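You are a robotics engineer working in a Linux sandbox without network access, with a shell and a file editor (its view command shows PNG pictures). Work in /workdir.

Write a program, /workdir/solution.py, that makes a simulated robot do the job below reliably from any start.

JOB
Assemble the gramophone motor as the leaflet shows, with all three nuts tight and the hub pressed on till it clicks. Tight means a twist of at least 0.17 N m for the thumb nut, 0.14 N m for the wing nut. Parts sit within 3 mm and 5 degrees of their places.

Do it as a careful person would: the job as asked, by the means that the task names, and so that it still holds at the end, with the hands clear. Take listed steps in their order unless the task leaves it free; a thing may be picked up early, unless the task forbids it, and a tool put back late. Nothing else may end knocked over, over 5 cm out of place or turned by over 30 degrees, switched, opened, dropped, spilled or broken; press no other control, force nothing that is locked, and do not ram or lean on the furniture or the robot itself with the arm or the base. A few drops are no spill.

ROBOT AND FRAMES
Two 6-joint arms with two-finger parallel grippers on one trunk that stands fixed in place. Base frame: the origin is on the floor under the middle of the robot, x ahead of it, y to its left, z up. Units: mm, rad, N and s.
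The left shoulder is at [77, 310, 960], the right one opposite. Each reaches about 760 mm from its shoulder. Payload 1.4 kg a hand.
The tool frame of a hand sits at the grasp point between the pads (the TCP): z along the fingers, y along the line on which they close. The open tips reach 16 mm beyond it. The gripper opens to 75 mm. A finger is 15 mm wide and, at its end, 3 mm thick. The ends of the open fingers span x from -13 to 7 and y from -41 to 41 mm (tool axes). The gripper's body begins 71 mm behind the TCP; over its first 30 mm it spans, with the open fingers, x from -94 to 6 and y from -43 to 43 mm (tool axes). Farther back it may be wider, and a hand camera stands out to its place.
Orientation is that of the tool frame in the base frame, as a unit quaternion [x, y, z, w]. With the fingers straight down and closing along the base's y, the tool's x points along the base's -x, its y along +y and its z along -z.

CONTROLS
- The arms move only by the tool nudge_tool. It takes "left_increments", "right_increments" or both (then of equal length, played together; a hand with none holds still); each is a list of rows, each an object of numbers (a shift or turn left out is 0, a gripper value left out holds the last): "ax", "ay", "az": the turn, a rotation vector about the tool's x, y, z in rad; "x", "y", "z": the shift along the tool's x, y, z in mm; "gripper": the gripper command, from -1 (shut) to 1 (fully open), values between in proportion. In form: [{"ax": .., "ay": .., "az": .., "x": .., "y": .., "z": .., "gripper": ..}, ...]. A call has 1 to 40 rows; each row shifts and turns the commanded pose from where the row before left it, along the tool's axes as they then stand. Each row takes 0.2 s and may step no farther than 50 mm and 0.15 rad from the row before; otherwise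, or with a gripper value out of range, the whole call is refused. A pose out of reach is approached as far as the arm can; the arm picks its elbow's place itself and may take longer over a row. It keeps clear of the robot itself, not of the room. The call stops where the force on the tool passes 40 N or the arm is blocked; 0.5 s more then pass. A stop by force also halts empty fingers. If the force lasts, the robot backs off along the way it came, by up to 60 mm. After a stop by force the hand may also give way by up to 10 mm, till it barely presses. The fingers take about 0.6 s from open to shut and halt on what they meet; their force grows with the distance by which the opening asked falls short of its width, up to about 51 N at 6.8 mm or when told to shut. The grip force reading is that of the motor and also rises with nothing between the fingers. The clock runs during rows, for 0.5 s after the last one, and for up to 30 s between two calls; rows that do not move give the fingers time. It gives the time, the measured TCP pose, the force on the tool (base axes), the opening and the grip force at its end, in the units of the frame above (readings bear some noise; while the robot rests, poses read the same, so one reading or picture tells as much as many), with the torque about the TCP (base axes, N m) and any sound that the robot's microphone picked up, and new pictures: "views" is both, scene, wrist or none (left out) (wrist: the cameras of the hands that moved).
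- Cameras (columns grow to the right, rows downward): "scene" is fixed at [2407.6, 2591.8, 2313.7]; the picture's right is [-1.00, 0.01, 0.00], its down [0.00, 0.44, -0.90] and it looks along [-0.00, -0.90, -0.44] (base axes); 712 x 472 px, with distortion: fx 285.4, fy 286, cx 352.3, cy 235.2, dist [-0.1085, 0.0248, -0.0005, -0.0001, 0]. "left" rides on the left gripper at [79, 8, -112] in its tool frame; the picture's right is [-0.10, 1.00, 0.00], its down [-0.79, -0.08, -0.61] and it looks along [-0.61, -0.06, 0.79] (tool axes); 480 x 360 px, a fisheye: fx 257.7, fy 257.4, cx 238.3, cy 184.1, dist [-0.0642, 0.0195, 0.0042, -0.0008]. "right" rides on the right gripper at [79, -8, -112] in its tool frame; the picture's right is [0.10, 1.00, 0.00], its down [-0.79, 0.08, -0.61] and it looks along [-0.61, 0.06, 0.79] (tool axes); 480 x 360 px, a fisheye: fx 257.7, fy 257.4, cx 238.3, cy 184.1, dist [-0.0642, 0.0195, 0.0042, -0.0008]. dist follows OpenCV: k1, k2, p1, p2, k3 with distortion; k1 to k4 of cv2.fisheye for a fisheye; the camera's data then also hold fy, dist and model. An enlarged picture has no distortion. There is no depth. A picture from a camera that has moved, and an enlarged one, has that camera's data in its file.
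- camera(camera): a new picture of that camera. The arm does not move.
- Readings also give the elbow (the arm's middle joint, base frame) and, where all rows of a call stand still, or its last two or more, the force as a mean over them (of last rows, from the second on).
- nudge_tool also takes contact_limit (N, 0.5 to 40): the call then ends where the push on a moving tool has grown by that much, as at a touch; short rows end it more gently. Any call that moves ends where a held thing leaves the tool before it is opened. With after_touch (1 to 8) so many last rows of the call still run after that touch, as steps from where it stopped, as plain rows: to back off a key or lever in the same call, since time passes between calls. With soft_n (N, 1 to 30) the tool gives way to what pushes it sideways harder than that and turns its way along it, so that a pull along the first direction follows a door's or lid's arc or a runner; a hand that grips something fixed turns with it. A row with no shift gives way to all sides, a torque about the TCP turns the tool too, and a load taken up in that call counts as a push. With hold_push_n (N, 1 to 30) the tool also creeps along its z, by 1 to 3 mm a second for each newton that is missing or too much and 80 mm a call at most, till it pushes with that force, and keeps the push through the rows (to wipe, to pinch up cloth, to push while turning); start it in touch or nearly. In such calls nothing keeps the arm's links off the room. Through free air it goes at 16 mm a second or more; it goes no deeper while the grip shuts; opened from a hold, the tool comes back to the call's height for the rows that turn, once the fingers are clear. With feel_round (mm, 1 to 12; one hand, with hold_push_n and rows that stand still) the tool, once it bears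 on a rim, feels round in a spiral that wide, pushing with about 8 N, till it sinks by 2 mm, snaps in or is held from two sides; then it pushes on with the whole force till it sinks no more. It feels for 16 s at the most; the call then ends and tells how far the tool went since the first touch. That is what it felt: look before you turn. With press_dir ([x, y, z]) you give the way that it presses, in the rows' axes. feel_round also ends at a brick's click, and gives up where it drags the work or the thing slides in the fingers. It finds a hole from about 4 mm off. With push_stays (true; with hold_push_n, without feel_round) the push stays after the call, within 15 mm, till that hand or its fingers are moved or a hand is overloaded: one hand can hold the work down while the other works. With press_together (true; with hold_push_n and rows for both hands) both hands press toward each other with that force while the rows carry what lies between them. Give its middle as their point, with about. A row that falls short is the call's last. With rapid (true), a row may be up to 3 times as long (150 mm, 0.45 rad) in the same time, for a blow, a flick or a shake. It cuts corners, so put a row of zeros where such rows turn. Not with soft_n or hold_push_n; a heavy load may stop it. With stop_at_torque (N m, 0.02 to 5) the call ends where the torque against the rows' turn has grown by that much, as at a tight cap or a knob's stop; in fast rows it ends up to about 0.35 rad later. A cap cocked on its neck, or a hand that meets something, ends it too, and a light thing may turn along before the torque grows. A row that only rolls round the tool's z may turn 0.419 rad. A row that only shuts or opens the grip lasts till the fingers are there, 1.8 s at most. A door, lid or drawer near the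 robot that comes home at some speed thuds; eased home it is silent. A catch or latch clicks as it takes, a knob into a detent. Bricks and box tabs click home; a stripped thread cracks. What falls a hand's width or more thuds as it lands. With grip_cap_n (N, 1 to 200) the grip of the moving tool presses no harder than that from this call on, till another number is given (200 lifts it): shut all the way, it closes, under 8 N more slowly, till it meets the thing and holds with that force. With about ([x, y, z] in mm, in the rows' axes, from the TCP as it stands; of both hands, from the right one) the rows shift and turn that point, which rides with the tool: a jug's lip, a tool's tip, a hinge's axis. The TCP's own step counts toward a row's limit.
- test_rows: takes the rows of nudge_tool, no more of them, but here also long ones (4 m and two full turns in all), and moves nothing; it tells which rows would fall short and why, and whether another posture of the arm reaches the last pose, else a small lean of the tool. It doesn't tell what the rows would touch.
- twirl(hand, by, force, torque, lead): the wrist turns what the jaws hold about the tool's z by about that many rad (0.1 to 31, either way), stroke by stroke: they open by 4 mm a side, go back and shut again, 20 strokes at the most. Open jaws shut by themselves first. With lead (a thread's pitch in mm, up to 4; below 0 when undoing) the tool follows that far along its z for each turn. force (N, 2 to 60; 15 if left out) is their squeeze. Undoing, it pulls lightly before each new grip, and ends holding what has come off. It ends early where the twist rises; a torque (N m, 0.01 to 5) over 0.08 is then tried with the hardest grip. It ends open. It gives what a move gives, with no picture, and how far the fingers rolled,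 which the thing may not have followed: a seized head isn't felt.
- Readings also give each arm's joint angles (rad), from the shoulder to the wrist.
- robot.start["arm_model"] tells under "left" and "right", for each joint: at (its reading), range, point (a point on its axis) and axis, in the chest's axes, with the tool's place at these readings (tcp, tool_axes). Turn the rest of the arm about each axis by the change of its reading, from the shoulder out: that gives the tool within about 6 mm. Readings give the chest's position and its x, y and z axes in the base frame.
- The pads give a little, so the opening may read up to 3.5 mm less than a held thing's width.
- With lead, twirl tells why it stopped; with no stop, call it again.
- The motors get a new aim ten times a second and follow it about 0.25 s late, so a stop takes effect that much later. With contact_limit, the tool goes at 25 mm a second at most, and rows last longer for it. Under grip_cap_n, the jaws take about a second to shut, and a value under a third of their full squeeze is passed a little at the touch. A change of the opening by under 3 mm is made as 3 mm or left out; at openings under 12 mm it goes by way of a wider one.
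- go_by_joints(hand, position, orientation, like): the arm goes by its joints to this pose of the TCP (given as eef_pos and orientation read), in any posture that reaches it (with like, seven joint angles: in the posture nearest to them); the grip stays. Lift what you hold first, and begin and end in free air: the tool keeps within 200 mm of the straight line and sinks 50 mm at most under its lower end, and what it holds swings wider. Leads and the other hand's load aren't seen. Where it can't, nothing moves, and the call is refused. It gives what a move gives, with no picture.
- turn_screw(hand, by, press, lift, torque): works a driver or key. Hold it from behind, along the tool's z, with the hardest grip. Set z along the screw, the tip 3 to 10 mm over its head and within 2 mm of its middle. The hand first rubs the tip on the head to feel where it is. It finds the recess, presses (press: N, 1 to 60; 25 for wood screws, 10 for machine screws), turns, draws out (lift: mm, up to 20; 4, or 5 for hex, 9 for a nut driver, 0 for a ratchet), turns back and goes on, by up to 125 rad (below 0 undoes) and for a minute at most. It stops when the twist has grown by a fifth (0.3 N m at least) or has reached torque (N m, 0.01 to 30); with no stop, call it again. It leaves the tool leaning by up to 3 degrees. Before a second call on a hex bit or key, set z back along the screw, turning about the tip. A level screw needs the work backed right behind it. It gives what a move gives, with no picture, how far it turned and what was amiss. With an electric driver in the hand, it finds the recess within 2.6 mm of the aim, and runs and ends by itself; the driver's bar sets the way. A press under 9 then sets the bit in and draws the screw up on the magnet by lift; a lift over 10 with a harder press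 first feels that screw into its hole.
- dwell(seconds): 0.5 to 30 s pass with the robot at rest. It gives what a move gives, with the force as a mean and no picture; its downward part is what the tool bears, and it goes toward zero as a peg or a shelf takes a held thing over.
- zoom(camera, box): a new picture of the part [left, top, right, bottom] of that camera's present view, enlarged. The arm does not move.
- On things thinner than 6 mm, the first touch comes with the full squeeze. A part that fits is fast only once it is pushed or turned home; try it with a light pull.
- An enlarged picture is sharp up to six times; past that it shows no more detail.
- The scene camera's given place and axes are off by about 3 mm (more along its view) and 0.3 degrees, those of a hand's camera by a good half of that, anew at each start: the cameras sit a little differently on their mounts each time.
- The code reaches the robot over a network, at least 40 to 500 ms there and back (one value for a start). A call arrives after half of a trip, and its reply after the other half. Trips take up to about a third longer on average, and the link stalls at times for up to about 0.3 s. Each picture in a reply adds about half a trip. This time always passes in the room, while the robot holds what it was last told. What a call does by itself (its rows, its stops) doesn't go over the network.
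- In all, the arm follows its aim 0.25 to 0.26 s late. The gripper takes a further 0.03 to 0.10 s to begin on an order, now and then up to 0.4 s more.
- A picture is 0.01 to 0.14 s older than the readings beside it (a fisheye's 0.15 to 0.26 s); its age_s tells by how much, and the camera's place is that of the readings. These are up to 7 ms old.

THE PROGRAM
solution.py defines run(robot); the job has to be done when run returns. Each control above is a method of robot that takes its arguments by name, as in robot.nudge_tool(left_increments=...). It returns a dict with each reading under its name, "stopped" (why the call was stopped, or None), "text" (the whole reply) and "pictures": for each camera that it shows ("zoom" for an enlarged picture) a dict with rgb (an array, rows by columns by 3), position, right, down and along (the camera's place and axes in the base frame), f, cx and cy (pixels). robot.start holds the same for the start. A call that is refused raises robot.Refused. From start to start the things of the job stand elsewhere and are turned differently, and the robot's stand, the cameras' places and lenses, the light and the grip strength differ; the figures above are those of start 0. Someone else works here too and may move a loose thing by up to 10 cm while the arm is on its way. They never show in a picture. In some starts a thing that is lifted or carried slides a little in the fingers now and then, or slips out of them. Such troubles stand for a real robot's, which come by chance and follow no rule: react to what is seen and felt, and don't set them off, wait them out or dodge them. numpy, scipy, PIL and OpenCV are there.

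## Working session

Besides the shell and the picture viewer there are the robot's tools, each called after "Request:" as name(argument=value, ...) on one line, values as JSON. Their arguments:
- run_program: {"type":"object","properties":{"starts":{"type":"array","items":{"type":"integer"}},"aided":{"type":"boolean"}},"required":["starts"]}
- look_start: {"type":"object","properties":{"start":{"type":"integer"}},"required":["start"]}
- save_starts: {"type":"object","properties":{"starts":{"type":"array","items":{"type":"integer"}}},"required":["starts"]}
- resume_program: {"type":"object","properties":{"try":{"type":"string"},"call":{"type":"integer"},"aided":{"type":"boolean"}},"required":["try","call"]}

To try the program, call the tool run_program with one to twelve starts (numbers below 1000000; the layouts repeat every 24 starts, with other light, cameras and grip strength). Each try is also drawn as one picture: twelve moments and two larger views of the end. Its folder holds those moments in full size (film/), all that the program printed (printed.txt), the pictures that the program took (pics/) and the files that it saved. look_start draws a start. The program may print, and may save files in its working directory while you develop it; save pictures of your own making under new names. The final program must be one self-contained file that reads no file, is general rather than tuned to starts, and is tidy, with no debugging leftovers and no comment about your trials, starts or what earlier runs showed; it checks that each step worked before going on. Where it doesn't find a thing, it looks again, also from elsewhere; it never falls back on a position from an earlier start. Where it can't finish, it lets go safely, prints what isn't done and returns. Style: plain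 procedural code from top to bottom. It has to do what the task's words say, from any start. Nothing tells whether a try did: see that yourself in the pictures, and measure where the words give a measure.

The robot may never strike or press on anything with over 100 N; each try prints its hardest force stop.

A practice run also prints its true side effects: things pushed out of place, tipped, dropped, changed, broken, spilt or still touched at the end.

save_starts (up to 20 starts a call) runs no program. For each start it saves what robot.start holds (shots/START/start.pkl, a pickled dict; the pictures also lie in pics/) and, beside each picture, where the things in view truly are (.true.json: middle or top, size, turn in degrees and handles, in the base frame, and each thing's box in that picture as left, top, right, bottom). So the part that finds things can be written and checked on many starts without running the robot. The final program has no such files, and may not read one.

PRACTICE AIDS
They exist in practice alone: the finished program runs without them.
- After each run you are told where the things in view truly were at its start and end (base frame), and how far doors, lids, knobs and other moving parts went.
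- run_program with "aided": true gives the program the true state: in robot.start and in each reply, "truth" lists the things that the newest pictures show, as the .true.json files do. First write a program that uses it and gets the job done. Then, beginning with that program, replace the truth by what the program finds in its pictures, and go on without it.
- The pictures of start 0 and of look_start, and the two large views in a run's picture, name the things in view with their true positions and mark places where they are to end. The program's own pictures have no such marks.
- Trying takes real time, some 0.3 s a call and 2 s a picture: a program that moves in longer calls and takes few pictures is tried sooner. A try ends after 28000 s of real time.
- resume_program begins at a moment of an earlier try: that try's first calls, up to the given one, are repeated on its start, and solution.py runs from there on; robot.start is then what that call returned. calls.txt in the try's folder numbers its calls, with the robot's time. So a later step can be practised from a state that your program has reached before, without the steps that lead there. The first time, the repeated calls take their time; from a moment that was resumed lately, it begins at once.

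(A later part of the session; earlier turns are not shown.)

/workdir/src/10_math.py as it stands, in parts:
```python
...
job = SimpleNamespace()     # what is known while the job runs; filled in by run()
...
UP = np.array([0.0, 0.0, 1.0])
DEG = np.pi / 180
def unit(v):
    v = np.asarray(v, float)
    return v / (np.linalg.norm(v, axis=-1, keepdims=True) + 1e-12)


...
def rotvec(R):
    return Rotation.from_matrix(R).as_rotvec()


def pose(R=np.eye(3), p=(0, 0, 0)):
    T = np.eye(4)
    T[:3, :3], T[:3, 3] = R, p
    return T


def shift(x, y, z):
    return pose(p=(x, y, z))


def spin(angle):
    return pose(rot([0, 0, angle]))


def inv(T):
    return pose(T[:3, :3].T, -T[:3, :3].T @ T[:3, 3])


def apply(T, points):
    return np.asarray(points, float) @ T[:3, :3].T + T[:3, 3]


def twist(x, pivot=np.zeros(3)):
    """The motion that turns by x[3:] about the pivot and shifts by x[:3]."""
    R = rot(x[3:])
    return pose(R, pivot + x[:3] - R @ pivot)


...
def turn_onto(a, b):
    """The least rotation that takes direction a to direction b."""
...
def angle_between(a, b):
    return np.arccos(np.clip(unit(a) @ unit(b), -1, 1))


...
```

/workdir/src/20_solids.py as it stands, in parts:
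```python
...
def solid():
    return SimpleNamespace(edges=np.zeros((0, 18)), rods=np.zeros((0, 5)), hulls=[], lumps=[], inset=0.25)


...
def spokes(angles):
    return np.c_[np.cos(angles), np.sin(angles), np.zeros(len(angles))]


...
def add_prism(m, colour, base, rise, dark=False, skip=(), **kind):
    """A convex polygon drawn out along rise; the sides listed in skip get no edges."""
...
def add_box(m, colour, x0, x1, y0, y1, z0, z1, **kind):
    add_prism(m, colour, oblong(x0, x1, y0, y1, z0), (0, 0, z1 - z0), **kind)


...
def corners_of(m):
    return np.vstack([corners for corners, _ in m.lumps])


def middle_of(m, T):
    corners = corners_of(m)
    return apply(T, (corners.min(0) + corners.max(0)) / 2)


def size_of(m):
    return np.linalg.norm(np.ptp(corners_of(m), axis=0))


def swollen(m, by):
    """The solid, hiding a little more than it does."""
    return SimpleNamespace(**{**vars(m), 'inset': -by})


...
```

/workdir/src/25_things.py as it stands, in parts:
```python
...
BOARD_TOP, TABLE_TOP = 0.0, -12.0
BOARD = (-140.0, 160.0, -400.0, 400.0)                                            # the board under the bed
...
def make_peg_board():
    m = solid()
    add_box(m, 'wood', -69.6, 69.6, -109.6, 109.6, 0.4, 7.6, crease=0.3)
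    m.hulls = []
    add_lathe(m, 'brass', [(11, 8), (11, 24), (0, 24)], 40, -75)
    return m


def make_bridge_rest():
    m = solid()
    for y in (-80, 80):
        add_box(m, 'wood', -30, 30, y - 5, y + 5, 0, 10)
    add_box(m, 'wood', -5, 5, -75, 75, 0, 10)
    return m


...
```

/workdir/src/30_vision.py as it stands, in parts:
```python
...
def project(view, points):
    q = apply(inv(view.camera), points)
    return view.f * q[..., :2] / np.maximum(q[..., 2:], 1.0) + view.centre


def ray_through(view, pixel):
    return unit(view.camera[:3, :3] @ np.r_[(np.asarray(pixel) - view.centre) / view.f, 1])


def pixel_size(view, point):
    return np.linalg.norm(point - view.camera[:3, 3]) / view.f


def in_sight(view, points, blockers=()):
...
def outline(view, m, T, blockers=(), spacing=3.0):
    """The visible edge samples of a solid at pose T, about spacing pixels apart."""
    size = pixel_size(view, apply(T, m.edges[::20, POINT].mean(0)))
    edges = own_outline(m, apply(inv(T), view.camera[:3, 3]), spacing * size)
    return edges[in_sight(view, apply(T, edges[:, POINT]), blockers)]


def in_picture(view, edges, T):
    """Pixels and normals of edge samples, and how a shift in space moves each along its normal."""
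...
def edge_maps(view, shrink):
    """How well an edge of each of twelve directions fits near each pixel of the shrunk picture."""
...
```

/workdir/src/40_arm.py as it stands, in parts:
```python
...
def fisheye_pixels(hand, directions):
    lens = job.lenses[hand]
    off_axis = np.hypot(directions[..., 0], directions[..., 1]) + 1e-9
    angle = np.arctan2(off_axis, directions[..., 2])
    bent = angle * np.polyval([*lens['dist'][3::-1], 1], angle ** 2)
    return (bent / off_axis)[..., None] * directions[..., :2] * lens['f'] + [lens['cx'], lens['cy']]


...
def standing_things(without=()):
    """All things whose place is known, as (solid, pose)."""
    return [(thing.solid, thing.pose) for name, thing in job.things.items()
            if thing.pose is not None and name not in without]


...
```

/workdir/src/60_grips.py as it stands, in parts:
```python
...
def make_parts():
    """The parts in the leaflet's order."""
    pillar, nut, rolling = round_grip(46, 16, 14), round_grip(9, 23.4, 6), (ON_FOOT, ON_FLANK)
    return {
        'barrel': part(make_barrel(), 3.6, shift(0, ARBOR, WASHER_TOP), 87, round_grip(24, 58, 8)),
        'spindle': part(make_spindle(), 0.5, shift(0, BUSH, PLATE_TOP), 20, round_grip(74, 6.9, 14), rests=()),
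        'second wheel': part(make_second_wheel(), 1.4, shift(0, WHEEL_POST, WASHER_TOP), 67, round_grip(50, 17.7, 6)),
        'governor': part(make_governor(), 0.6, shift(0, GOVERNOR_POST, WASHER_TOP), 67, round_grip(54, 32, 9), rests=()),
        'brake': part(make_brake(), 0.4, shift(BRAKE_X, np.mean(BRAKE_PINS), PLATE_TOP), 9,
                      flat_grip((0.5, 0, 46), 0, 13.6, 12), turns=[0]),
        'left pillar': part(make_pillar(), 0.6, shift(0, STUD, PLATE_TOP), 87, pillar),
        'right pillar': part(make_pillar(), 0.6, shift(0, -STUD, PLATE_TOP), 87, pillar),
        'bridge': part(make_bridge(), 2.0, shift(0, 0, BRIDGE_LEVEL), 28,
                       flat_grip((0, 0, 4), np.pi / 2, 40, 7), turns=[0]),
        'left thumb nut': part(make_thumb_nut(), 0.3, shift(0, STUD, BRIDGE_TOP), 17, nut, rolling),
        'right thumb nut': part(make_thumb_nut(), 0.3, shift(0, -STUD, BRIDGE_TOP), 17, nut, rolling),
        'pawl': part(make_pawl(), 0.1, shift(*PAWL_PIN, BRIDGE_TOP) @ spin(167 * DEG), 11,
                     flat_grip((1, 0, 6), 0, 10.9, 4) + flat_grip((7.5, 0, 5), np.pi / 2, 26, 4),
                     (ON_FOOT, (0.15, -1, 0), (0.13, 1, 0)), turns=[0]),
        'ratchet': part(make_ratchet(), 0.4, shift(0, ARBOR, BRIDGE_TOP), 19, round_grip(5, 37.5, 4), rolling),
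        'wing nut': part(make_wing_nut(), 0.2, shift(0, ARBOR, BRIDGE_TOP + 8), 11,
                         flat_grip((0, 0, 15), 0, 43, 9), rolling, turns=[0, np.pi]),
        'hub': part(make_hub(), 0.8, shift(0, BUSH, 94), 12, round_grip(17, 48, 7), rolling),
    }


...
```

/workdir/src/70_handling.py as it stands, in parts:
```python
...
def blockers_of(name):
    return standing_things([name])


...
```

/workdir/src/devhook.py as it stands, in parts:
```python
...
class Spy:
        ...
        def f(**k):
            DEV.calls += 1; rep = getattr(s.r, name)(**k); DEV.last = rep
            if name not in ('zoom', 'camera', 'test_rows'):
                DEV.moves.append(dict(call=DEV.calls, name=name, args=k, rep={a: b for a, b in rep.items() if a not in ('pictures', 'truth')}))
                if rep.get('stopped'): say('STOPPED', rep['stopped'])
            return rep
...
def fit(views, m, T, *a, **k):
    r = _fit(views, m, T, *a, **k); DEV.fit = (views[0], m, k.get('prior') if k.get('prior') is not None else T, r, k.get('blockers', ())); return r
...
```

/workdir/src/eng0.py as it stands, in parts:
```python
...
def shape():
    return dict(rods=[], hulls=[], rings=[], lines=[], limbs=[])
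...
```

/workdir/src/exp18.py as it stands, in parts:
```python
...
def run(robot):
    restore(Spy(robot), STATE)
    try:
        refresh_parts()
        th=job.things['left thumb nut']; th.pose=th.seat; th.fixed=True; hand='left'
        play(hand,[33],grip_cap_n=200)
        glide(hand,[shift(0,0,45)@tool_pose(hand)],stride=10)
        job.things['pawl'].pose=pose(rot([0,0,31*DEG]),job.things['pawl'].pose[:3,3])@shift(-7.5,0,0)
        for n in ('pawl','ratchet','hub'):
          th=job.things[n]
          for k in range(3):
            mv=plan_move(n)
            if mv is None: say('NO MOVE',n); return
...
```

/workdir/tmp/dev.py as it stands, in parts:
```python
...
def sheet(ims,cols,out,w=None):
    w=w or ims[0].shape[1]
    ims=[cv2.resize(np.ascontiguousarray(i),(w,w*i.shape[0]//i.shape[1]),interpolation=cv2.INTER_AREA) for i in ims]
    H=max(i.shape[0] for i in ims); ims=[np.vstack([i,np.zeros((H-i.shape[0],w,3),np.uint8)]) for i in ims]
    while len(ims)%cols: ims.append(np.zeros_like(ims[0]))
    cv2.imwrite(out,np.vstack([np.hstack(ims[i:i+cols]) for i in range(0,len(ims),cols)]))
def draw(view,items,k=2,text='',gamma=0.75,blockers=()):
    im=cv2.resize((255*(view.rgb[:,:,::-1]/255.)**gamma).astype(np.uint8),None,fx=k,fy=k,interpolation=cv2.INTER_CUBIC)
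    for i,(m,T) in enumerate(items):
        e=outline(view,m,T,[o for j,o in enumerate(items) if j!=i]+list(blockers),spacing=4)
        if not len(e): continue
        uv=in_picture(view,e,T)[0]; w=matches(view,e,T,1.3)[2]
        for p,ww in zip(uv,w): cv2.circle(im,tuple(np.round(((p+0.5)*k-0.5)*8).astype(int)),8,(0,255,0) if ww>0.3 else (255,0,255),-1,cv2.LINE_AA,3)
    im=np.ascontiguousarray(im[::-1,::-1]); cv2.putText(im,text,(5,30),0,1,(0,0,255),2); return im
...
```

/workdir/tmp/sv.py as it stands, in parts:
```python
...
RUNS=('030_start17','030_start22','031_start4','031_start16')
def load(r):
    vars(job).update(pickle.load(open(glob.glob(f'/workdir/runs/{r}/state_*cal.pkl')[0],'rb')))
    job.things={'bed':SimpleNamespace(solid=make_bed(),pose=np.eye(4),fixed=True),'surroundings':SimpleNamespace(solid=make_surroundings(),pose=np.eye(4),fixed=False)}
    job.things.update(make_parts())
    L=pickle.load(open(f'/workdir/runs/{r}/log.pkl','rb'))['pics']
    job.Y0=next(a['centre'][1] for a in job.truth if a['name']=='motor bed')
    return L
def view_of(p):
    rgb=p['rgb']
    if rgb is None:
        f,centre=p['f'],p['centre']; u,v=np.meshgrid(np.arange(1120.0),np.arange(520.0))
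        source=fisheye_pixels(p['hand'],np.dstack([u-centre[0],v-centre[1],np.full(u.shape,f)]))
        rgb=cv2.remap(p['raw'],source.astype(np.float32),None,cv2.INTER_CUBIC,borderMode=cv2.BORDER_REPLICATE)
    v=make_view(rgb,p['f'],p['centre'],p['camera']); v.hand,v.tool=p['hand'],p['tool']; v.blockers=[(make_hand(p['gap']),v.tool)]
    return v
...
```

View /workdir/tmp/o.png

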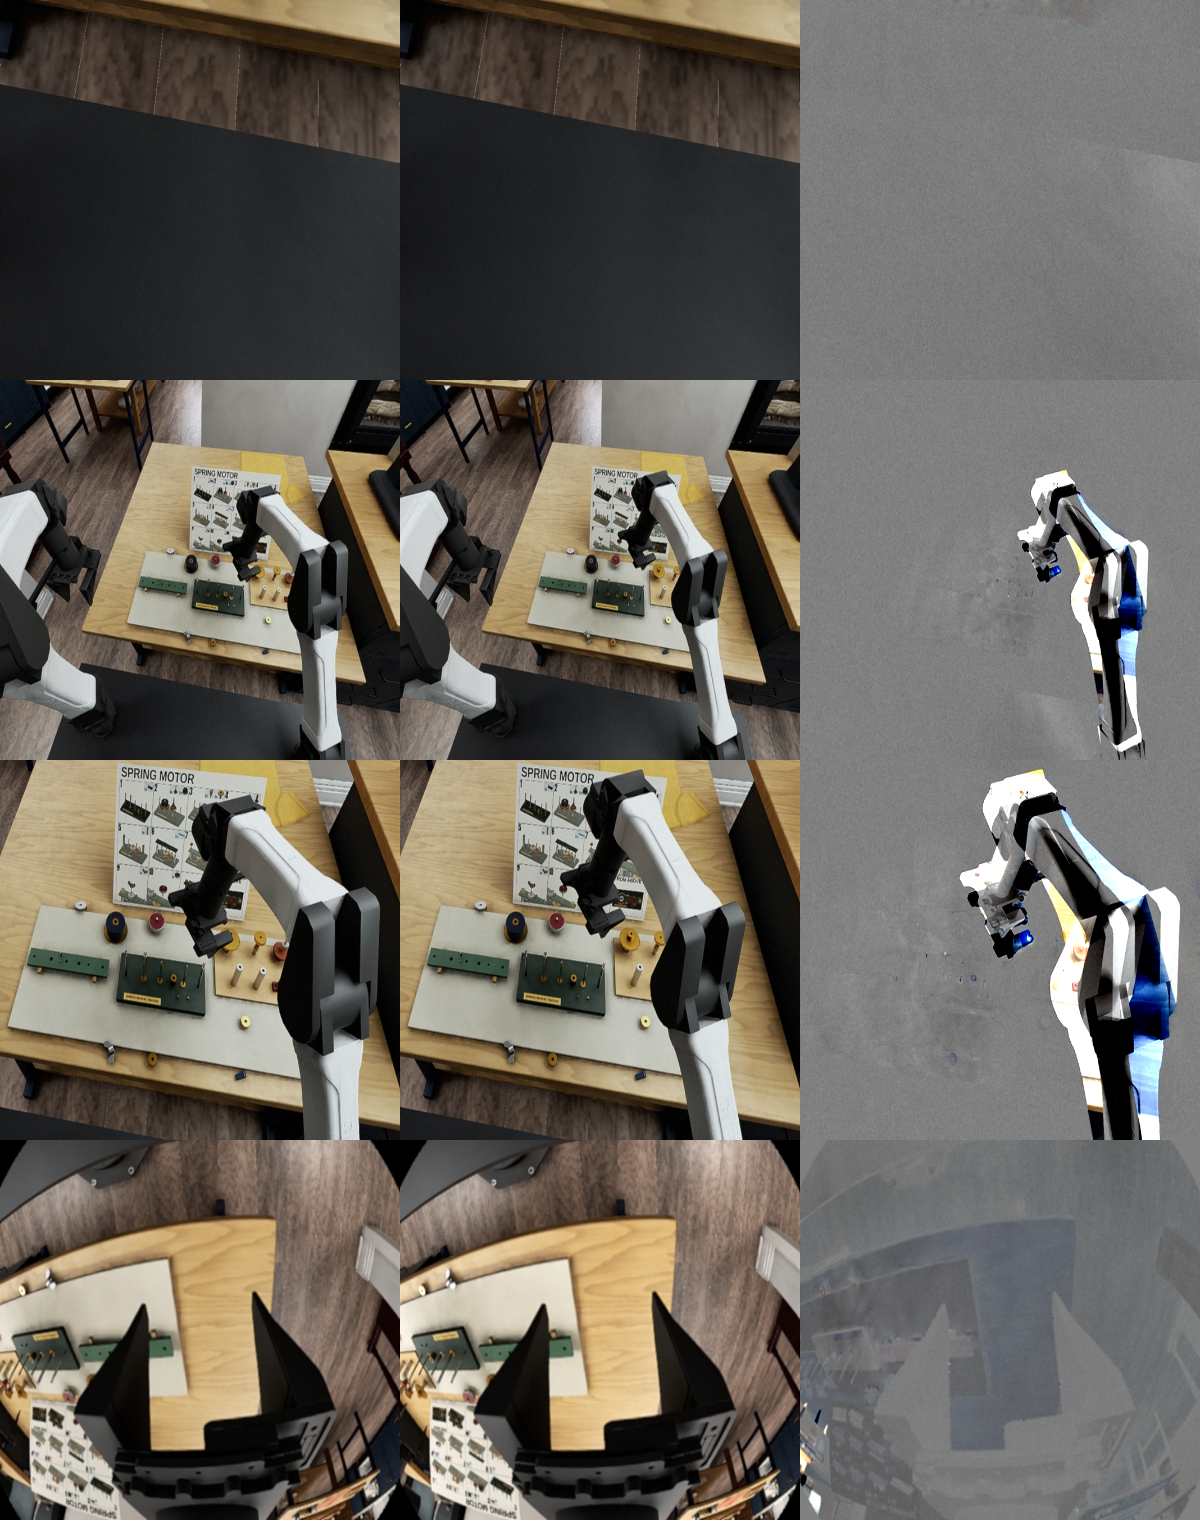

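```bash
cd /workdir
cat > tmp/s11.py <<'EOF'
exec(open('/workdir/tmp/sv.py').read())
PEGS={'left pillar':(-40,60),'right pillar':(-40,0),'second wheel':(40,75),'governor':(40,-5),'spindle':(40,-75),'brake':(-35,-65)}
def make_leaflet():
    m=solid()
    add_prism(m,'s',[(0,-210,0),(140,-210,265),(144,-210,263),(5,-210,0)],(0,420,0))
    add_box(m,'s',3,193,-210,210,0,2)
    return m
LEAF={'030_start17':(205,-11,2.2),'030_start22':(205,-39,0),'031_start4':(208,-29,-2.6),'031_start16':(208,-1,0)}
def known(r):
    job.things['leaflet']=SimpleNamespace(solid=make_leaflet(),pose=shift(*LEAF[r][:2],-12)@spin(LEAF[r][2]*DEG),fixed=False)
    job.things['peg board']=SimpleNamespace(solid=make_peg_board(),pose=shift(65,-260,0),fixed=False)
    job.things['rest']=SimpleNamespace(solid=make_bridge_rest(),pose=shift(10,268,0),fixed=False)
    job.things['bridge'].pose=shift(10,268,10)
    for n,p in PEGS.items(): job.things[n].pose=shift(65,-260,0)@shift(*p,8)
BENCH=(-205,330,-480,480)
def odd_spots(view,dbg=None):
    step=2.0
    grid=np.stack(np.meshgrid(np.arange(*BENCH[:2],step),np.arange(*BENCH[2:],step),[0.],indexing='ij'),-1)[:,:,0]
    free=np.linalg.norm(grid-view.camera[:3,3],axis=2)<430
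    free[free]=in_sight(view,grid[free],[(swollen(m,3),T) for m,T in standing_things(['surroundings'])])
    free&=view.valid(grid)
    free=cv2.erode(free.astype(np.uint8),np.ones((5,5)))
    plan=cv2.remap(np.log(view.smooth+30),project(view,grid).astype(np.float32),None,cv2.INTER_LINEAR)
    gx,gy=(cv2.Sobel(plan,-1,dx,1-dx,scale=0.125)*free[...,None] for dx in (1,0))
    xx,xy,yy=(cv2.GaussianBlur(g.sum(2),(0,0),4) for g in (gx*gx,gx*gy,gy*gy))
    odd=np.sqrt(np.maximum((xx+yy)/2-np.hypot((xx-yy)/2,xy),0))
    peaks=(odd==cv2.dilate(odd,np.ones((13,13))))&(odd>0.02)
    order=np.argsort(-odd[peaks])
    if dbg is not None: dbg.append((plan,free,odd))
    return grid[peaks][order],odd[peaks][order]
if __name__=='__main__':
  for r in RUNS:
    L=load(r); known(r); ims=[]
    tr=[(a['name'],np.array(a['centre'])-[465,job.Y0,752]) for a in job.truth if any(k in a['name'] for k in ('barrel','ratchet','hub','nut','pawl'))]
    for p in L:
        if p['tag']!='wide': continue
        v=view_of(p); t=time.time(); dbg=[]
        def valid(g,v=v):
            u=fisheye_pixels(v.hand,apply(inv(v.camera),g)); return ((u>2)&(u<(477,357))).all(-1)&(np.linalg.norm(u-(240,180),axis=-1)<262)
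        v.valid=valid
        S,W=odd_spots(v,dbg); out=[]
        for s,w in zip(S,W):
            d=[np.linalg.norm(project(v,s)-project(v,c))*pixel_size(v,c) for n,c in tr]; i=int(np.argmin(d))
            out.append(f'{tr[i][0][:6]}{d[i]:.0f}:{w*100:.0f}' if d[i]<45 else f'?({s[0]:.0f},{s[1]:.0f}):{w*100:.0f}')
        print(r[4:],p['spot'],f'{time.time()-t:.1f}s',' '.join(out))
        plan,free,odd=dbg[0]; im=np.clip(np.exp(plan)-30,0,255)*(0.35+0.65*free[...,None]); im=np.ascontiguousarray(im[:,:,::-1].astype(np.uint8))
        for s,w in zip(S,W): cv2.circle(im,(int((s[1]+480)/2),int((s[0]+205)/2)),int(w*100),(0,0,255),1)
        ims.append(im[::-1,::-1])
    sheet(ims,3,f'tmp/odd_{r}.png')
EOF
python3 tmp/s11.py
```

```text
start17 (-110, 220) 0.2s thumb 24:27 thumb 15:17 ?(-197,164):15 ?(-137,396):13 ?(-193,228):12 ?(-201,342):8 ?(-203,292):7 ?(-17,388):6 ?(-113,420):6 ?(-17,420):5 ?(-85,424):5 ?(-201,-44):4 ?(-47,416):4 ?(-17,214):4 ?(95,420):4 ?(-55,128):3 ?(67,412):3 ?(-205,28):3 ?(-31,130):3 ?(27,412):3 ?(-201,66):3 ?(-21,152):2 ?(-149,280):2
start17 (10, 270) 0.2s wing n28:28 spring11:25 spring34:15 spring22:12 ?(-187,24):10 ratche19:6 ?(-13,422):5 ?(-17,384):5 ?(-45,412):5 ?(-83,424):4 ?(101,420):4 ?(71,410):3 ?(-57,128):3 ?(29,410):3 ?(-17,210):3
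start17 (170, 280) 0.2s spring13:34 turnta17:19 spring23:16 turnta27:15 turnta37:15 spring27:14 ?(189,206):13 ratche23:9 ratche12:8 ?(157,394):8 ?(105,422):5 ?(75,410):4 ?(307,220):4 ?(329,222):4 ?(241,248):3 ?(227,222):3 ?(47,130):3 ?(187,112):2 ?(93,462):2
start17 (140, 80) 0.2s spring13:32 turnta10:22 ratche38:16 ?(189,200):11 spring35:11 ?(93,230):11 ?(93,-156):4 ?(35,-156):3 ?(5,-162):3 ?(199,-2):2 ?(51,130):2 ?(237,248):2 ?(189,64):2 ?(189,26):2 ?(167,398):2
start17 (-110, 30) 0.2s wing n6:28 turnta16:17 ?(-199,70):14 spring33:13 ?(97,200):12 ?(97,238):12 spring37:10 ?(-205,126):10 ?(-197,-168):4 ?(-17,150):3 ?(-49,130):3 ?(-147,158):3 ?(-205,-28):3 ?(-15,212):3 ?(43,130):3 ?(-205,-78):3 ?(-205,-132):3 ?(-15,236):3 ?(-153,98):2 ?(-147,72):2
start17 (65, -260) 0.2s ?(201,-222):7 ?(3,-148):6 ?(97,-320):5 ?(-3,-374):4 ?(125,-308):4 ?(-5,-472):3 ?(-27,-480):3 ?(37,-416):3 ?(71,-150):3 ?(141,-416):3 ?(91,-198):2 ?(-13,-408):2 ?(-7,-190):2 ?(117,-210):2 ?(89,-418):2 ?(247,-228):2 ?(-47,-412):2 ?(41,-476):2 ?(93,-480):2 ?(13,-216):2 ?(-5,-240):2
start17 (-110, -230) 0.2s wing n7:29 pawl16:26 thumb 9:21 thumb 10:18 ?(-205,-202):13 ?(-205,-138):10 ?(-197,26):8 ?(-201,46):8 ?(-3,-150):7 ?(-205,-454):7 ?(-205,-260):6 ?(-197,-28):5 ?(-205,-4):5 ?(-205,-304):5 ?(-205,-414):4 ?(-205,-354):4 ?(-131,-400):4 ?(-33,-480):3 ?(-7,-468):3 ?(-7,-240):3 ?(-5,-208):3 ?(-151,-218):3 ?(27,-234):2 ?(-47,-410):2 ?(33,-472):2 ?(-77,-468):2 ?(15,-416):2
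start17 (-110, -30) 0.2s thumb 15:30 ?(1,-158):22 thumb 11:22 wing n13:22 pawl19:20 ?(-205,-26):13 ?(-203,-90):11 ?(99,-164):11 ?(133,-160):9 ?(-197,134):6 ?(-197,156):6 ?(-197,86):6 ?(-205,38):5 ?(95,-198):3 ?(25,-248):3 ?(-3,-220):3 ?(-201,220):3 ?(-5,-268):3 ?(-5,-328):3 ?(-5,-300):2
start22 (-110, 220) 0.2s thumb 8:30 wing n12:20 ?(-205,162):18 ?(-139,396):12 ?(-197,226):11 ?(-201,338):8 ?(-205,290):7 ?(-115,418):5 ?(-21,390):5 ?(-205,-42):5 ?(-17,212):5 ?(-87,422):4 ?(-51,412):4 ?(-19,418):4 ?(-203,24):3 ?(-205,0):3 ?(-205,68):3 ?(-21,148):3 ?(-149,280):3 ?(-19,164):3 ?(-19,330):2 ?(95,420):2 ?(-149,332):2 ?(63,418):2 ?(-149,-56):2
start22 (10, 270) 0.2s thumb 8:33 wing n23:26 spring36:10 ratche2:9 ?(-19,386):5 ?(-15,420):5 ?(-85,422):4 ?(-47,412):4 ?(-57,122):3 ?(97,418):3 ?(-17,328):3 ?(65,412):3 ?(-23,146):3 ?(-17,208):2 ?(-19,352):2
start22 (170, 280) 0.2s spring14:32 turnta34:21 spring42:19 spring25:17 spring28:16 turnta28:15 ratche5:14 ?(155,394):6 ?(103,418):4 ?(303,192):4 ?(73,422):3 ?(239,256):3 ?(255,228):3 ?(217,202):2
start22 (140, 80) 0.2s spring11:33 turnta9:16 spring35:15 ratche28:14 ratche4:14 turnta27:12 ?(197,168):12 turnta21:9 ?(95,-160):4 ?(7,-162):4 ?(241,250):2 ?(39,-158):2 ?(25,132):2 ?(249,212):2
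start22 (-110, 30) 0.2s thumb 4:29 wing n3:25 spring15:22 spring30:14 ?(89,160):13 spring25:12 ?(-205,66):9 ?(-205,128):7 ?(-203,-172):5 ?(-19,166):3 ?(-19,212):3 ?(-55,126):3 ?(-205,-98):3 ?(15,138):2 ?(-17,246):2
start22 (65, -260) 0.2s thumb 13:27 ?(137,-292):9 ?(211,-262):9 ?(165,-216):9 ?(165,-306):9 ?(63,-120):8 ?(13,-158):6 ?(67,-362):5 ?(21,-214):5 ?(17,-360):5 ?(1,-380):4 ?(115,-376):4 ?(65,-188):4 ?(19,-278):4 ?(57,-274):4 ?(1,-480):4 ?(157,-18):3 ?(39,-422):3 ?(131,-426):3 ?(93,-422):2 ?(-47,-414):2 ?(-29,-412):2 ?(-9,-416):2 ?(-33,-132):2
start22 (-110, -230) 0.2s thumb 9:27 pawl16:26 thumb 1:26 ?(-205,-208):13 ?(-201,-140):9 ?(-7,-150):8 ?(-201,-26):8 ?(-199,22):7 ?(-201,42):7 ?(-205,-454):6 ?(-205,-266):6 ?(-205,-308):5 ?(-131,-398):5 ?(-205,-344):5 ?(-203,-418):5 ?(-33,-480):4 ?(-7,-464):3 thumb 45:3 ?(-7,-252):3 ?(21,-242):2 ?(-147,-114):2 ?(15,-416):2 ?(-149,-306):2 ?(-77,-464):2
start22 (-110, -30) 0.2s thumb 10:31 ?(-1,-160):23 thumb 7:20 wing n12:15 ?(-205,-30):11 ?(93,-164):10 ?(131,-158):9 ?(-205,-68):9 ?(-197,12):8 ?(-195,-100):8 ?(-195,148):7 ?(-9,-302):5 ?(-9,-246):5 ?(-201,58):5 ?(-197,180):4 ?(-199,196):4 pawl30:4 ?(93,-198):3 ?(25,-244):3 ?(111,-252):3 ?(-65,4):2 ?(-149,-148):2
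start4 (-110, 220) 0.2s wing n9:15 ?(-135,396):11 ?(-205,216):9 ?(-205,244):8 ?(-191,286):6 ?(-195,346):6 ?(-109,420):5 ?(-195,-24):4 ?(-13,422):4 ?(-81,424):4 ?(-17,388):4 ?(-43,414):4 ?(103,424):3 ?(-199,96):3 ?(73,414):3 ?(-145,280):3 ?(-45,130):2
start4 (10, 270) 0.2s pawl29:32 pawl17:26 ratche4:20 wing n5:16 spring27:12 spring13:12 spring27:11 ?(-181,48):9 ?(-183,214):7 ?(-191,130):7 ?(161,400):7 ?(-191,176):5 ?(-9,426):5 ?(-41,418):4 ?(-47,130):4 ?(107,428):4 ?(125,428):4 ?(77,418):3 ?(31,404):3
start4 (170, 280) 0.2s ratche13:28 spring21:22 spring41:20 spring14:14 turnta13:12 turnta24:12 spring27:11 turnta43:10 ?(165,402):8 ?(217,190):5 ?(57,126):5 ?(111,426):5 ?(81,418):4 ?(-41,130):4 ?(173,166):2 ?(311,198):2 ?(101,478):2 ?(301,244):2
start4 (140, 80) 0.2s ratche17:37 spring40:24 spring37:24 turnta21:20 spring28:18 spring42:16 ?(215,308):14 ?(71,116):12 ratche43:8 ?(329,184):3 ?(193,148):2 ?(271,230):2
start4 (-110, 30) 0.1s ratche1:22 pawl7:19 pawl19:14 turnta3:13 ?(-205,112):11 ?(153,86):5 turnta28:5 ?(-13,142):4 ?(-201,32):4 ?(-203,-86):4 ?(-189,144):4 ?(-205,-4):3 ?(149,248):3 ?(-17,218):3 ?(-149,100):3 ?(-55,120):3 ?(157,218):2 ?(25,138):2 ?(-151,-16):2 ?(-149,158):2 ?(-19,190):2 ?(161,146):2
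start4 (65, -260) 0.2s thumb 5:36 thumb 5:30 ?(195,-248):7 ?(5,-150):7 ?(129,-310):5 ?(87,-162):5 ?(95,-320):4 ?(-3,-374):4 ?(-5,-470):3 ?(-27,-480):3 ?(239,-268):3 ?(107,40):3 ?(37,-414):3 ?(101,-216):3 ?(89,-192):3 ?(89,-416):2 ?(-5,-244):2 ?(-11,-406):2 ?(193,-88):2 ?(-7,-212):2 ?(25,-294):2 ?(-47,-410):2 ?(27,-238):2 ?(97,-480):2 ?(41,-478):2 ?(195,-54):2
start4 (-110, -230) 0.2s pawl6:37 pawl28:30 thumb 3:22 ?(-201,-94):15 ?(-199,-158):14 ?(-199,-480):7 ?(-205,-436):6 ?(-205,-220):6 ?(-205,46):5 ?(-201,64):5 ?(-203,-244):5 ?(-205,-2):5 ?(-131,-396):5 ?(-205,-288):4 ?(-205,-338):4 ?(-205,-396):4 ?(-175,-46):3 ?(-33,-480):3 ?(-5,-196):3 ?(-7,-230):3 ?(-151,-180):3 thumb 43:2 ?(-9,-278):2 ?(-151,-218):2 ?(25,-240):2 ?(19,-298):2
start4 (-110, -30) 0.2s pawl9:30 thumb 12:26 thumb 16:24 ?(-1,-158):18 ?(-197,-54):11 ?(-193,30):7 ?(-201,158):6 ?(-205,-108):5 ?(-205,122):5 ?(75,-168):5 ?(-205,-150):4 ?(-205,-6):4 ?(-201,210):3 ?(91,-188):3 ?(25,-246):3 ?(-147,144):3 ?(-9,-288):3 ?(-7,-246):2 ?(107,-224):2
start16 (-110, 220) 0.2s pawl19:30 ?(-203,178):20 ?(-197,124):17 ?(-139,396):12 ?(-203,310):8 ?(-205,276):7 ?(-199,340):7 ?(-205,394):7 ?(-205,220):7 ?(-21,390):6 ?(-115,418):5 ?(-89,420):5 ?(-21,418):4 ?(-205,428):4 ?(-205,-56):4 ?(-49,416):4 ?(-203,-2):4 ?(-17,208):4 ?(-205,50):4 ?(-151,-20):2 ?(-151,280):2 ?(-155,146):2 ?(7,134):2 ?(-13,146):2
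start16 (10, 270) 0.2s pawl16:30 ratche2:16 turnta26:12 spring37:11 wing n26:9 spring24:9 spring38:9 turnta2:9 ?(-109,414):6 ?(-13,420):5 ?(-17,386):5 ?(-41,410):5 ?(-85,422):4 ?(171,246):3 ?(-57,126):3 ?(-21,150):3 ?(-17,208):2
start16 (170, 280) 0.2s spring14:31 ratche3:27 wing n4:22 turnta14:20 spring36:16 turnta27:15 turnta45:14 spring28:12 ?(197,208):12 ?(157,396):7 ?(305,226):4 ?(329,226):3 ?(245,244):3 ?(177,248):3 ?(93,460):2 ?(201,8):2 ?(53,130):2
start16 (140, 80) 0.2s spring11:28 ratche6:26 turnta10:21 ?(135,-162):17 ?(195,208):14 ?(99,-168):12 spring33:12 spring40:11 spring35:11 ?(161,232):9 ?(153,396):6 ?(203,8):4 ?(203,54):4 ?(37,-156):3 ?(5,-164):3 ?(35,-182):3 ?(243,246):3 ?(51,130):2 ?(23,136):2
start16 (-110, 30) 0.1s spring44:15 ?(-199,18):15 thumb 15:14 spring25:11 spring26:11 ?(-205,76):10 ?(119,150):10 ?(-205,114):6 ?(-203,-200):6 ?(-201,-56):3 ?(-147,182):3 ?(-23,150):3 ?(-205,-120):3 ?(-55,128):3 ?(-205,-86):3 ?(-153,-22):3 ?(-149,112):3 ?(23,142):2 ?(-17,216):2
start16 (65, -260) 0.2s ?(199,-214):9 ?(155,-398):7 ?(3,-150):6 thumb 24:6 ?(-3,-374):5 ?(187,-180):4 ?(243,-232):4 ?(37,-418):3 ?(137,-284):3 ?(-153,-50):3 ?(119,-302):3 ?(1,-462):3 ?(-5,-234):3 ?(111,-210):3 ?(-5,-208):3 ?(89,-414):3 ?(-145,-4):3 ?(89,-194):3 ?(-5,-288):3 ?(-15,-410):2 ?(41,-470):2 ?(93,-336):2 ?(195,-480):2 ?(25,-296):2
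start16 (-110, -230) 0.2s thumb 4:28 thumb 12:19 ?(-193,-250):10 ?(-191,-180):8 ?(-195,6):8 ?(-5,-372):8 ?(-201,-152):7 ?(-3,-152):7 ?(-205,-318):6 ?(-205,-220):6 ?(-199,-24):6 ?(-203,-48):5 ?(-131,-400):5 ?(-205,-358):5 ?(-149,0):4 ?(-5,-464):3 ?(43,-410):3 ?(-29,-480):3 ?(-5,-202):3 ?(121,-414):3 ?(27,-238):3 ?(83,-418):3 ?(-51,-412):2 ?(29,-480):2 ?(-77,-468):2 ?(-7,-238):2 ?(-7,-326):2
start16 (-110, -30) 0.1s thumb 5:38 ?(3,-154):21 ?(-205,-134):13 ?(-205,-78):10 ?(95,-162):10 ?(135,-156):8 ?(-205,-26):7 ?(-197,110):7 ?(-199,58):7 ?(35,-150):4 ?(25,-246):4 ?(113,-252):3 ?(95,-196):3 ?(-147,8):3 ?(-3,-204):3 ?(-147,-68):2 ?(-5,-264):2 ?(-147,-100):2
```

View /workdir/tmp/odd_031_start4.png

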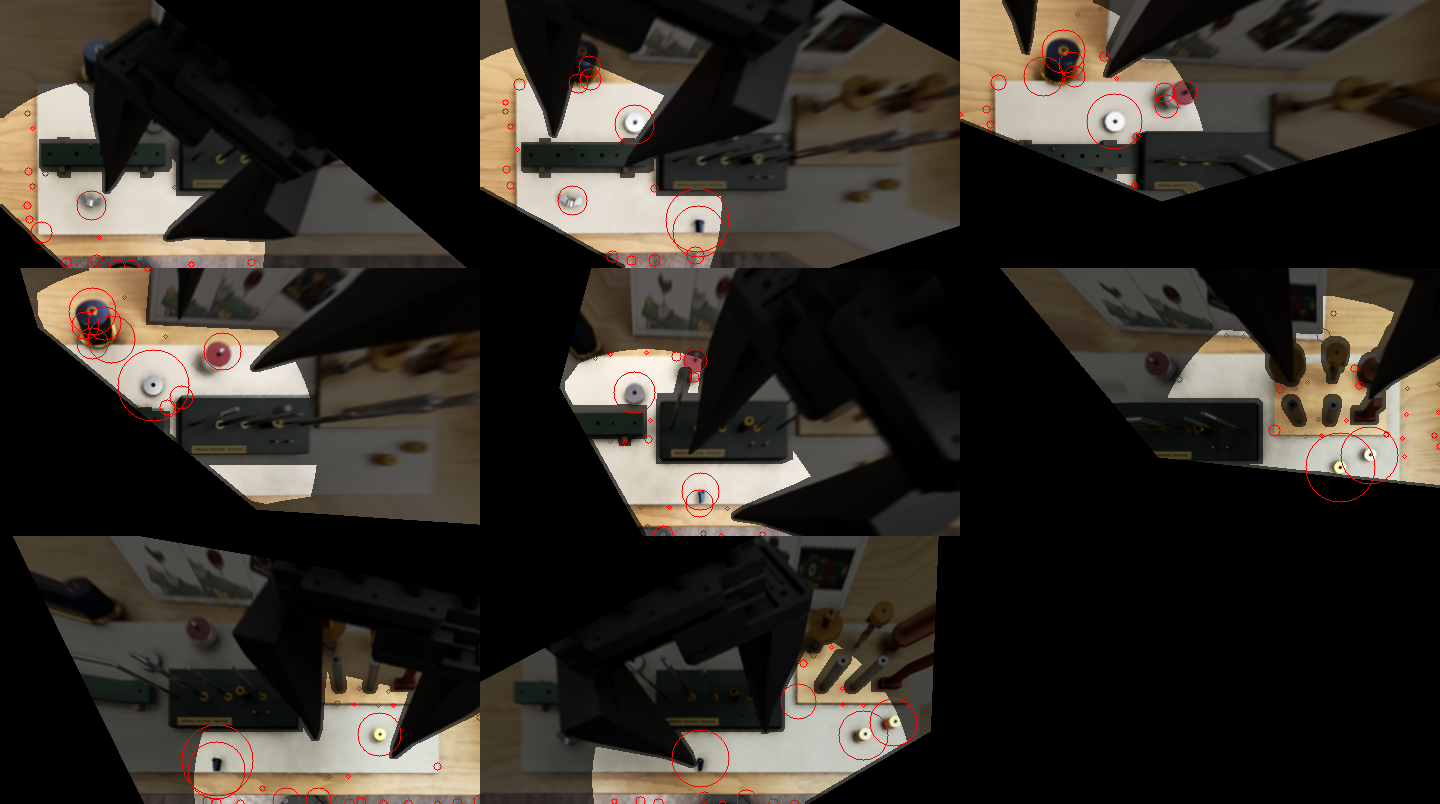

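```bash
cd /workdir && cat > tmp/s12.py <<'EOF'
exec(open('/workdir/tmp/s11.py').read().split("if __name__")[0])
def sweep(view, m, poses, reach, grain, blockers=(), rolls=(0,)):
    size = pixel_size(view, apply(poses[0], corners_of(m).mean(0)))
    shrink = max(1, int(round(grain / size)))
    span, eye, centre = int(reach / size / shrink) + 1, view.camera[:3, 3], corners_of(m).mean(0)
    maps = np.pad(edge_maps(view, shrink), ((0, 0), (span, span + 1), (span, span + 1)))
    windows = np.lib.stride_tricks.sliding_window_view(maps, (2 * span + 1,) * 2, axis=(1, 2))
    results = []
    for unrolled in poses:
        edges = outline(view, m, unrolled, blockers, spacing=2.5 * shrink)
        ray = unit(apply(unrolled, centre) - eye)
        for roll in rolls:
            T = twist(np.r_[0, 0, 0, roll * ray], eye) @ unrolled
            pixels, normals, _ = in_picture(view, edges, T)
            u, v = np.clip(np.round((pixels + 0.5) / shrink - 0.5).astype(int), 0, np.array(windows.shape[2:0:-1]) - 1).T
            direction = np.round(np.arctan2(normals[:, 1], normals[:, 0]) * 12 / np.pi).astype(int) % 12
            scores = windows[direction, v, u].sum(0) / (len(edges) + 10)
            results.append((scores.max(), np.unravel_index(scores.argmax(), scores.shape)[::-1], T))
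    found = []
    for _, best, T in sorted(results, key=lambda result: -result[0])[:30]:
        here = project(view, apply(T, centre))
        turn = turn_onto(ray_through(view, here), ray_through(view, here + (np.array(best) - span) * shrink))
        found.append(twist(np.r_[0, 0, 0, rotvec(turn)], eye) @ T)
    return found
def sphere(count):
    z = (np.arange(count) + 0.5) * 2 / count - 1
    return spokes(np.arange(count) * 2.39996) * np.sqrt(1 - z * z)[:, None] + np.outer(z, UP)
def floor_under(p):
    x,y=p[...,0],p[...,1]
    return np.where((x>BOARD[0])&(x<BOARD[1])&(y>BOARD[2])&(y<BOARD[3]),BOARD_TOP,TABLE_TOP)
def recognise(view,name,spot,reach=30):
    thing=job.things[name]; m=thing.solid; eye=view.camera[:3,3]; ray=unit(spot-eye); is_round=len(thing.turns)>2
    middle=spot+ray*(floor_under(spot)+size_of(m)/5-spot[2])/ray[2]
    sides=spokes(np.arange(0.1,np.pi,0.2))[:,[1,2,0]] if is_round else sphere(120)
    if len(thing.turns)==2: sides=sides[sides[:,0]>-0.1]
    poses=[pose(turn_onto(s,-ray)) for s in sides]
    poses=[pose(p=middle-middle_of(m,T))@T for T in poses]
    t=time.time()
    G=sweep(view,m,poses,reach,size_of(m)/55,rolls=np.arange(30)*np.pi/15)
    t1=time.time()
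    res=[]
    for T in G:
        if any(np.linalg.norm(middle_of(m,T)-middle_of(m,U))<4 and (angle_between(T[:3,2],U[:3,2]) if is_round else np.linalg.norm(rotvec(T[:3,:3]@U[:3,:3].T)))<0.3 for U,_ in res): continue
        res.append((T,fit([view],m,T,(10,10,10,.3,.3,.3),search=size_of(m)/25,blockers=blockers_of(name))))
        if len(res)>=6: break
    best=max((f for _,f in res),key=lambda f:f.found-0.4*f.total)
    best.t=(t1-t,time.time()-t1)
    return best
KINDS=['barrel','hub','ratchet','left thumb nut','wing nut','pawl']
if __name__=='__main__':
  ims=[]; rng=np.random.default_rng(0)
  for r in RUNS[int(sys.argv[1])::2]:
    L=load(r); known(r); del job.things['surroundings']
    for i,p in enumerate(L):
        if p['tag']!='part': continue
        v=view_of(p); spot=p['p']+np.r_[rng.uniform(-10,10,2),0]; ray=unit(spot-v.camera[:3,3]); spot=spot-ray*spot[2]/ray[2]
        R={n:recognise(v,n,spot) for n in KINDS}
        sc=3*pixel_size(v,spot)
        n=max(R,key=lambda n:R[n].found-0.4*R[n].total); f=R[n]; m=job.things[n].solid
        print(r[9:],i,p['truth']['name'][:7],'t',p['truth']['tilt'],'->',n[:7],'err',(middle_of(m,f.pose)-p['p']).round(0),'tilt',round(angle_between(f.pose[:3,2],UP)/DEG),' '.join(f"{k[-5:]}:{x.score:.2f}/{(x.found-.4*x.total)*sc:.0f}" for k,x in R.items()),np.sum([x.t for x in R.values()],0).round(1),flush=True)
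        ims.append(draw(v,[(m,f.pose)],1,f'{r[9:]}:{i} {n}'))
  sheet(ims,6,f'tmp/id{sys.argv[1]}.png',266)
EOF
export OMP_NUM_THREADS=1 OPENBLAS_NUM_THREADS=1; python3 tmp/s12.py 0 > tmp/a0.txt & python3 tmp/s12.py 1 > tmp/a1.txt; wait; cat tmp/a0.txt tmp/a1.txt
```

```text
17 2 spring  t 0 -> barrel err [-1.  1.  1.] tilt 1 arrel:0.57/192 hub:0.27/-28 tchet:0.15/-28 b nut:0.35/-7 g nut:0.30/-8 pawl:0.45/15 [5.1 1. ]
17 5 spring  t 0 -> pawl err [-11. -32. -46.] tilt 102 arrel:0.32/-101 hub:0.18/-176 tchet:0.20/-105 b nut:0.28/-12 g nut:0.24/-39 pawl:0.39/3 [3.8 1.1]
17 6 ratchet t 23 -> pawl err [ 22.  16. -38.] tilt 124 arrel:0.24/-126 hub:0.20/-143 tchet:0.29/-71 b nut:0.28/-21 g nut:0.15/-80 pawl:0.41/5 [5.4 1.3]
17 8 spring  t 0 -> barrel err [0. 1. 2.] tilt 1 arrel:0.48/82 hub:0.27/-57 tchet:0.16/-86 b nut:0.31/-7 g nut:0.16/-55 pawl:0.44/13 [8.  0.6]
17 9 turntab t 0 -> barrel err [-18.   3.  42.] tilt 130 arrel:0.58/204 hub:0.62/167 tchet:0.49/66 b nut:0.29/-29 g nut:0.29/-36 pawl:0.56/42 [5.4 1.3]
17 11 thumb n t 28 -> pawl err [  8.  10. -14.] tilt 84 arrel:0.13/-55 hub:0.19/-98 tchet:0.30/-39 b nut:0.50/20 g nut:0.35/-16 pawl:0.49/25 [3.8 1.3]
17 12 wing nu t 90 -> wing nu err [-0. -1. -8.] tilt 90 arrel:0.39/-4 hub:0.32/-51 tchet:0.44/26 b nut:0.33/-16 g nut:0.51/48 pawl:0.59/42 [5.3 1.5]
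17 16 pawl t 0 -> barrel err [-10.   3.  55.] tilt 94 arrel:0.56/180 hub:0.29/-86 tchet:0.48/61 b nut:0.47/23 g nut:0.37/-9 pawl:0.65/69 [5.4 1.4]
17 18 pawl t 0 -> barrel err [-9. 30. 55.] tilt 95 arrel:0.49/93 hub:0.43/19 tchet:0.38/-7 b nut:0.38/0 g nut:0.36/-7 pawl:0.71/56 [16.9  0.9]
17 19 thumb n t 28 -> pawl err [  7. -11. -22.] tilt 85 arrel:0.31/-66 hub:0.18/-113 tchet:0.42/14 b nut:0.55/36 g nut:0.37/-7 pawl:0.60/53 [5.2 1.4]
17 20 thumb n t 51 -> barrel err [-10.  19.  14.] tilt 95 arrel:0.45/63 hub:0.20/-114 tchet:0.37/-17 b nut:0.52/33 g nut:0.37/-8 pawl:0.53/40 [3.9 1.3]
17 21 wing nu t 90 -> pawl err [-15. -21.  -4.] tilt 85 arrel:0.44/33 hub:0.24/-92 tchet:0.41/9 b nut:0.26/-32 g nut:0.47/33 pawl:0.53/34 [5.3 1.4]
4 1 wing nu t 90 -> wing nu err [1. 3. 1.] tilt 90 arrel:0.18/-141 hub:0.22/-140 tchet:0.21/-140 b nut:0.34/-8 g nut:0.52/64 pawl:0.63/51 [4.9 1.3]
4 3 ratchet t 0 -> ratchet err [4. 5. 1.] tilt 1 arrel:0.14/-36 hub:0.28/-80 tchet:0.51/75 b nut:0.29/-24 g nut:0.18/-66 pawl:0.19/-18 [5.6 1.3]
4 4 wing nu t 90 -> wing nu err [ 3.  5. -5.] tilt 89 arrel:0.09/-235 hub:0.22/-75 tchet:0.21/-78 b nut:0.31/-7 g nut:0.57/52 pawl:0.58/27 [3.2 1. ]
4 7 spring  t 12 -> pawl err [28. -1.  4.] tilt 137 arrel:0.25/-131 hub:0.15/-122 tchet:0.23/-76 b nut:0.29/-28 g nut:0.21/-71 pawl:0.46/12 [5.3 1.4]
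4 8 ratchet t 0 -> ratchet err [6. 7. 1.] tilt 1 arrel:0.23/-76 hub:0.21/-76 tchet:0.47/41 b nut:0.32/-14 g nut:0.20/-55 pawl:0.40/4 [18.2  0.7]
4 10 ratchet t 0 -> pawl err [-31.  -7.  -8.] tilt 70 arrel:0.41/12 hub:0.28/-53 tchet:0.45/29 b nut:0.33/-9 g nut:0.21/-54 pawl:0.55/32 [3.3 1. ]
4 11 turntab t 0 -> hub err [15.  4.  3.] tilt 1 arrel:0.18/-153 hub:0.72/236 tchet:0.20/-93 b nut:0.36/-9 g nut:0.34/-21 pawl:0.52/33 [5.2 1.4]
4 13 pawl t 0 -> pawl err [-3.  1.  1.] tilt 1 arrel:0.48/43 hub:0.25/-71 tchet:0.50/68 b nut:0.36/-7 g nut:0.48/26 pawl:0.77/86 [5.2 1.5]
4 15 thumb n t 0 -> left th err [-1. -4. -7.] tilt 4 arrel:0.31/-44 hub:0.33/-19 tchet:0.13/-100 b nut:0.63/40 g nut:0.25/-44 pawl:0.37/-0 [7.3 0.5]
4 16 thumb n t 0 -> left th err [-1. -3. -3.] tilt 13 arrel:0.17/-135 hub:0.28/-40 tchet:0.11/-91 b nut:0.66/21 g nut:0.24/-40 pawl:0.22/-17 [17.5  0.6]
4 19 thumb n t 0 -> left th err [-2. -1. -6.] tilt 3 arrel:0.09/-60 hub:0.18/-112 tchet:0.11/-126 b nut:0.69/60 g nut:0.18/-63 pawl:0.29/-22 [5.6 1. ]
4 21 pawl t 0 -> barrel err [-38. -12.  52.] tilt 93 arrel:0.54/88 hub:0.17/-22 tchet:0.49/65 b nut:0.49/24 g nut:0.33/-21 pawl:0.62/58 [4.8 1.2]
22 1 wing nu t 99 -> wing nu err [-4.  1. -0.] tilt 98 arrel:0.35/-49 hub:0.12/-81 tchet:0.46/47 b nut:0.34/-10 g nut:0.57/80 pawl:0.59/54 [4.7 1.3]
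22 5 spring  t 0 -> pawl err [-16. -34. -45.] tilt 83 arrel:0.32/-50 hub:0.20/-99 tchet:0.26/-44 b nut:0.28/-12 g nut:0.27/-33 pawl:0.47/13 [15.5  0.6]
22 6 ratchet t 24 -> ratchet err [1. 1. 1.] tilt 23 arrel:0.44/42 hub:0.21/-93 tchet:0.46/42 b nut:0.28/-27 g nut:0.26/-38 pawl:0.56/25 [5.  1.4]
22 8 spring  t 0 -> pawl err [36. 14. 15.] tilt 134 arrel:0.27/-124 hub:0.21/-128 tchet:0.25/-79 b nut:0.20/-18 g nut:0.14/-85 pawl:0.60/62 [3.8 1.2]
22 9 turntab t 0 -> hub err [ 2. -1. -0.] tilt 1 arrel:0.26/-109 hub:0.71/225 tchet:0.48/54 b nut:0.50/21 g nut:0.36/-13 pawl:0.72/78 [5.1 1.4]
22 11 thumb n t 0 -> left th err [  0.  -8. -17.] tilt 22 arrel:0.27/-82 hub:0.24/-71 tchet:0.28/-67 b nut:0.58/38 g nut:0.35/-18 pawl:0.47/20 [5.6 1.2]
22 12 wing nu t 99 -> wing nu err [ -2.   3. -17.] tilt 95 arrel:0.43/20 hub:0.35/-20 tchet:0.46/32 b nut:0.31/-10 g nut:0.57/53 pawl:0.60/37 [20.4  0.8]
22 14 thumb n t 0 -> left th err [ 6. -5.  0.] tilt 11 arrel:0.17/-146 hub:0.30/-29 tchet:0.08/-102 b nut:0.67/38 g nut:0.23/-47 pawl:0.32/-11 [16.6  0.6]
22 17 pawl t 90 -> barrel err [-8. 21. -9.] tilt 94 arrel:0.59/205 hub:0.26/-76 tchet:0.50/67 b nut:0.55/43 g nut:0.34/-22 pawl:0.74/85 [5.5 1.4]
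22 18 thumb n t 0 -> barrel err [33.  6. -8.] tilt 119 arrel:0.51/71 hub:0.20/-95 tchet:0.28/-47 b nut:0.71/63 g nut:0.20/-56 pawl:0.36/-6 [6.  1.3]
22 20 thumb n t 0 -> ratchet err [  6. -36.  25.] tilt 90 arrel:0.45/39 hub:0.20/-102 tchet:0.49/63 b nut:0.58/41 g nut:0.36/-14 pawl:0.63/56 [5.8 1.2]
16 1 pawl t 0 -> pawl err [  2.   7. -12.] tilt 27 arrel:0.02/-63 hub:0.12/-19 tchet:0.01/-23 b nut:0.00/0 g nut:0.32/-30 pawl:0.67/77 [4.8 0.9]
16 3 pawl t 0 -> pawl err [ -0.   4. -11.] tilt 17 arrel:0.20/-227 hub:0.14/-113 tchet:0.25/-63 b nut:0.38/-0 g nut:0.33/-14 pawl:0.63/50 [3.2 1. ]
16 6 spring  t 0 -> barrel err [2. 1. 2.] tilt 1 arrel:0.60/293 hub:0.58/95 tchet:0.41/13 b nut:0.40/5 g nut:0.40/3 pawl:0.53/25 [3.4 1. ]
16 7 ratchet t 0 -> ratchet err [1. 2. 1.] tilt 0 arrel:0.11/-199 hub:0.23/-119 tchet:0.46/48 b nut:0.25/-41 g nut:0.20/-68 pawl:0.41/6 [5.3 1.4]
16 8 wing nu t 90 -> barrel err [ 9. 15. 30.] tilt 61 arrel:0.56/158 hub:0.22/-78 tchet:0.49/60 b nut:0.44/16 g nut:0.50/42 pawl:0.62/53 [7.2 0.7]
16 10 spring  t 0 -> pawl err [-12.  32. -11.] tilt 89 arrel:0.11/-157 hub:0.19/-147 tchet:0.22/-102 b nut:0.28/-39 g nut:0.24/-77 pawl:0.44/16 [3.6 1.2]
16 11 turntab t 0 -> hub err [ 2. -0. -0.] tilt 0 arrel:0.29/-70 hub:0.65/183 tchet:0.49/60 b nut:0.31/-20 g nut:0.31/-36 pawl:0.48/23 [5.  1.5]
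16 16 thumb n t 0 -> ratchet err [10. 26. 15.] tilt 86 arrel:0.37/-9 hub:0.25/-31 tchet:0.79/122 b nut:0.58/38 g nut:0.25/-45 pawl:0.86/53 [4.3 1. ]
16 17 thumb n t 0 -> barrel err [ -4.  -2. -27.] tilt 88 arrel:0.61/225 hub:0.21/-99 tchet:0.48/55 b nut:0.77/74 g nut:0.36/-15 pawl:0.57/46 [5.3 1.3]
16 19 thumb n t 0 -> barrel err [-31.   6.  35.] tilt 96 arrel:0.51/103 hub:0.34/-29 tchet:0.34/-25 b nut:0.63/20 g nut:0.24/-32 pawl:0.55/32 [15.9  0.7]
```

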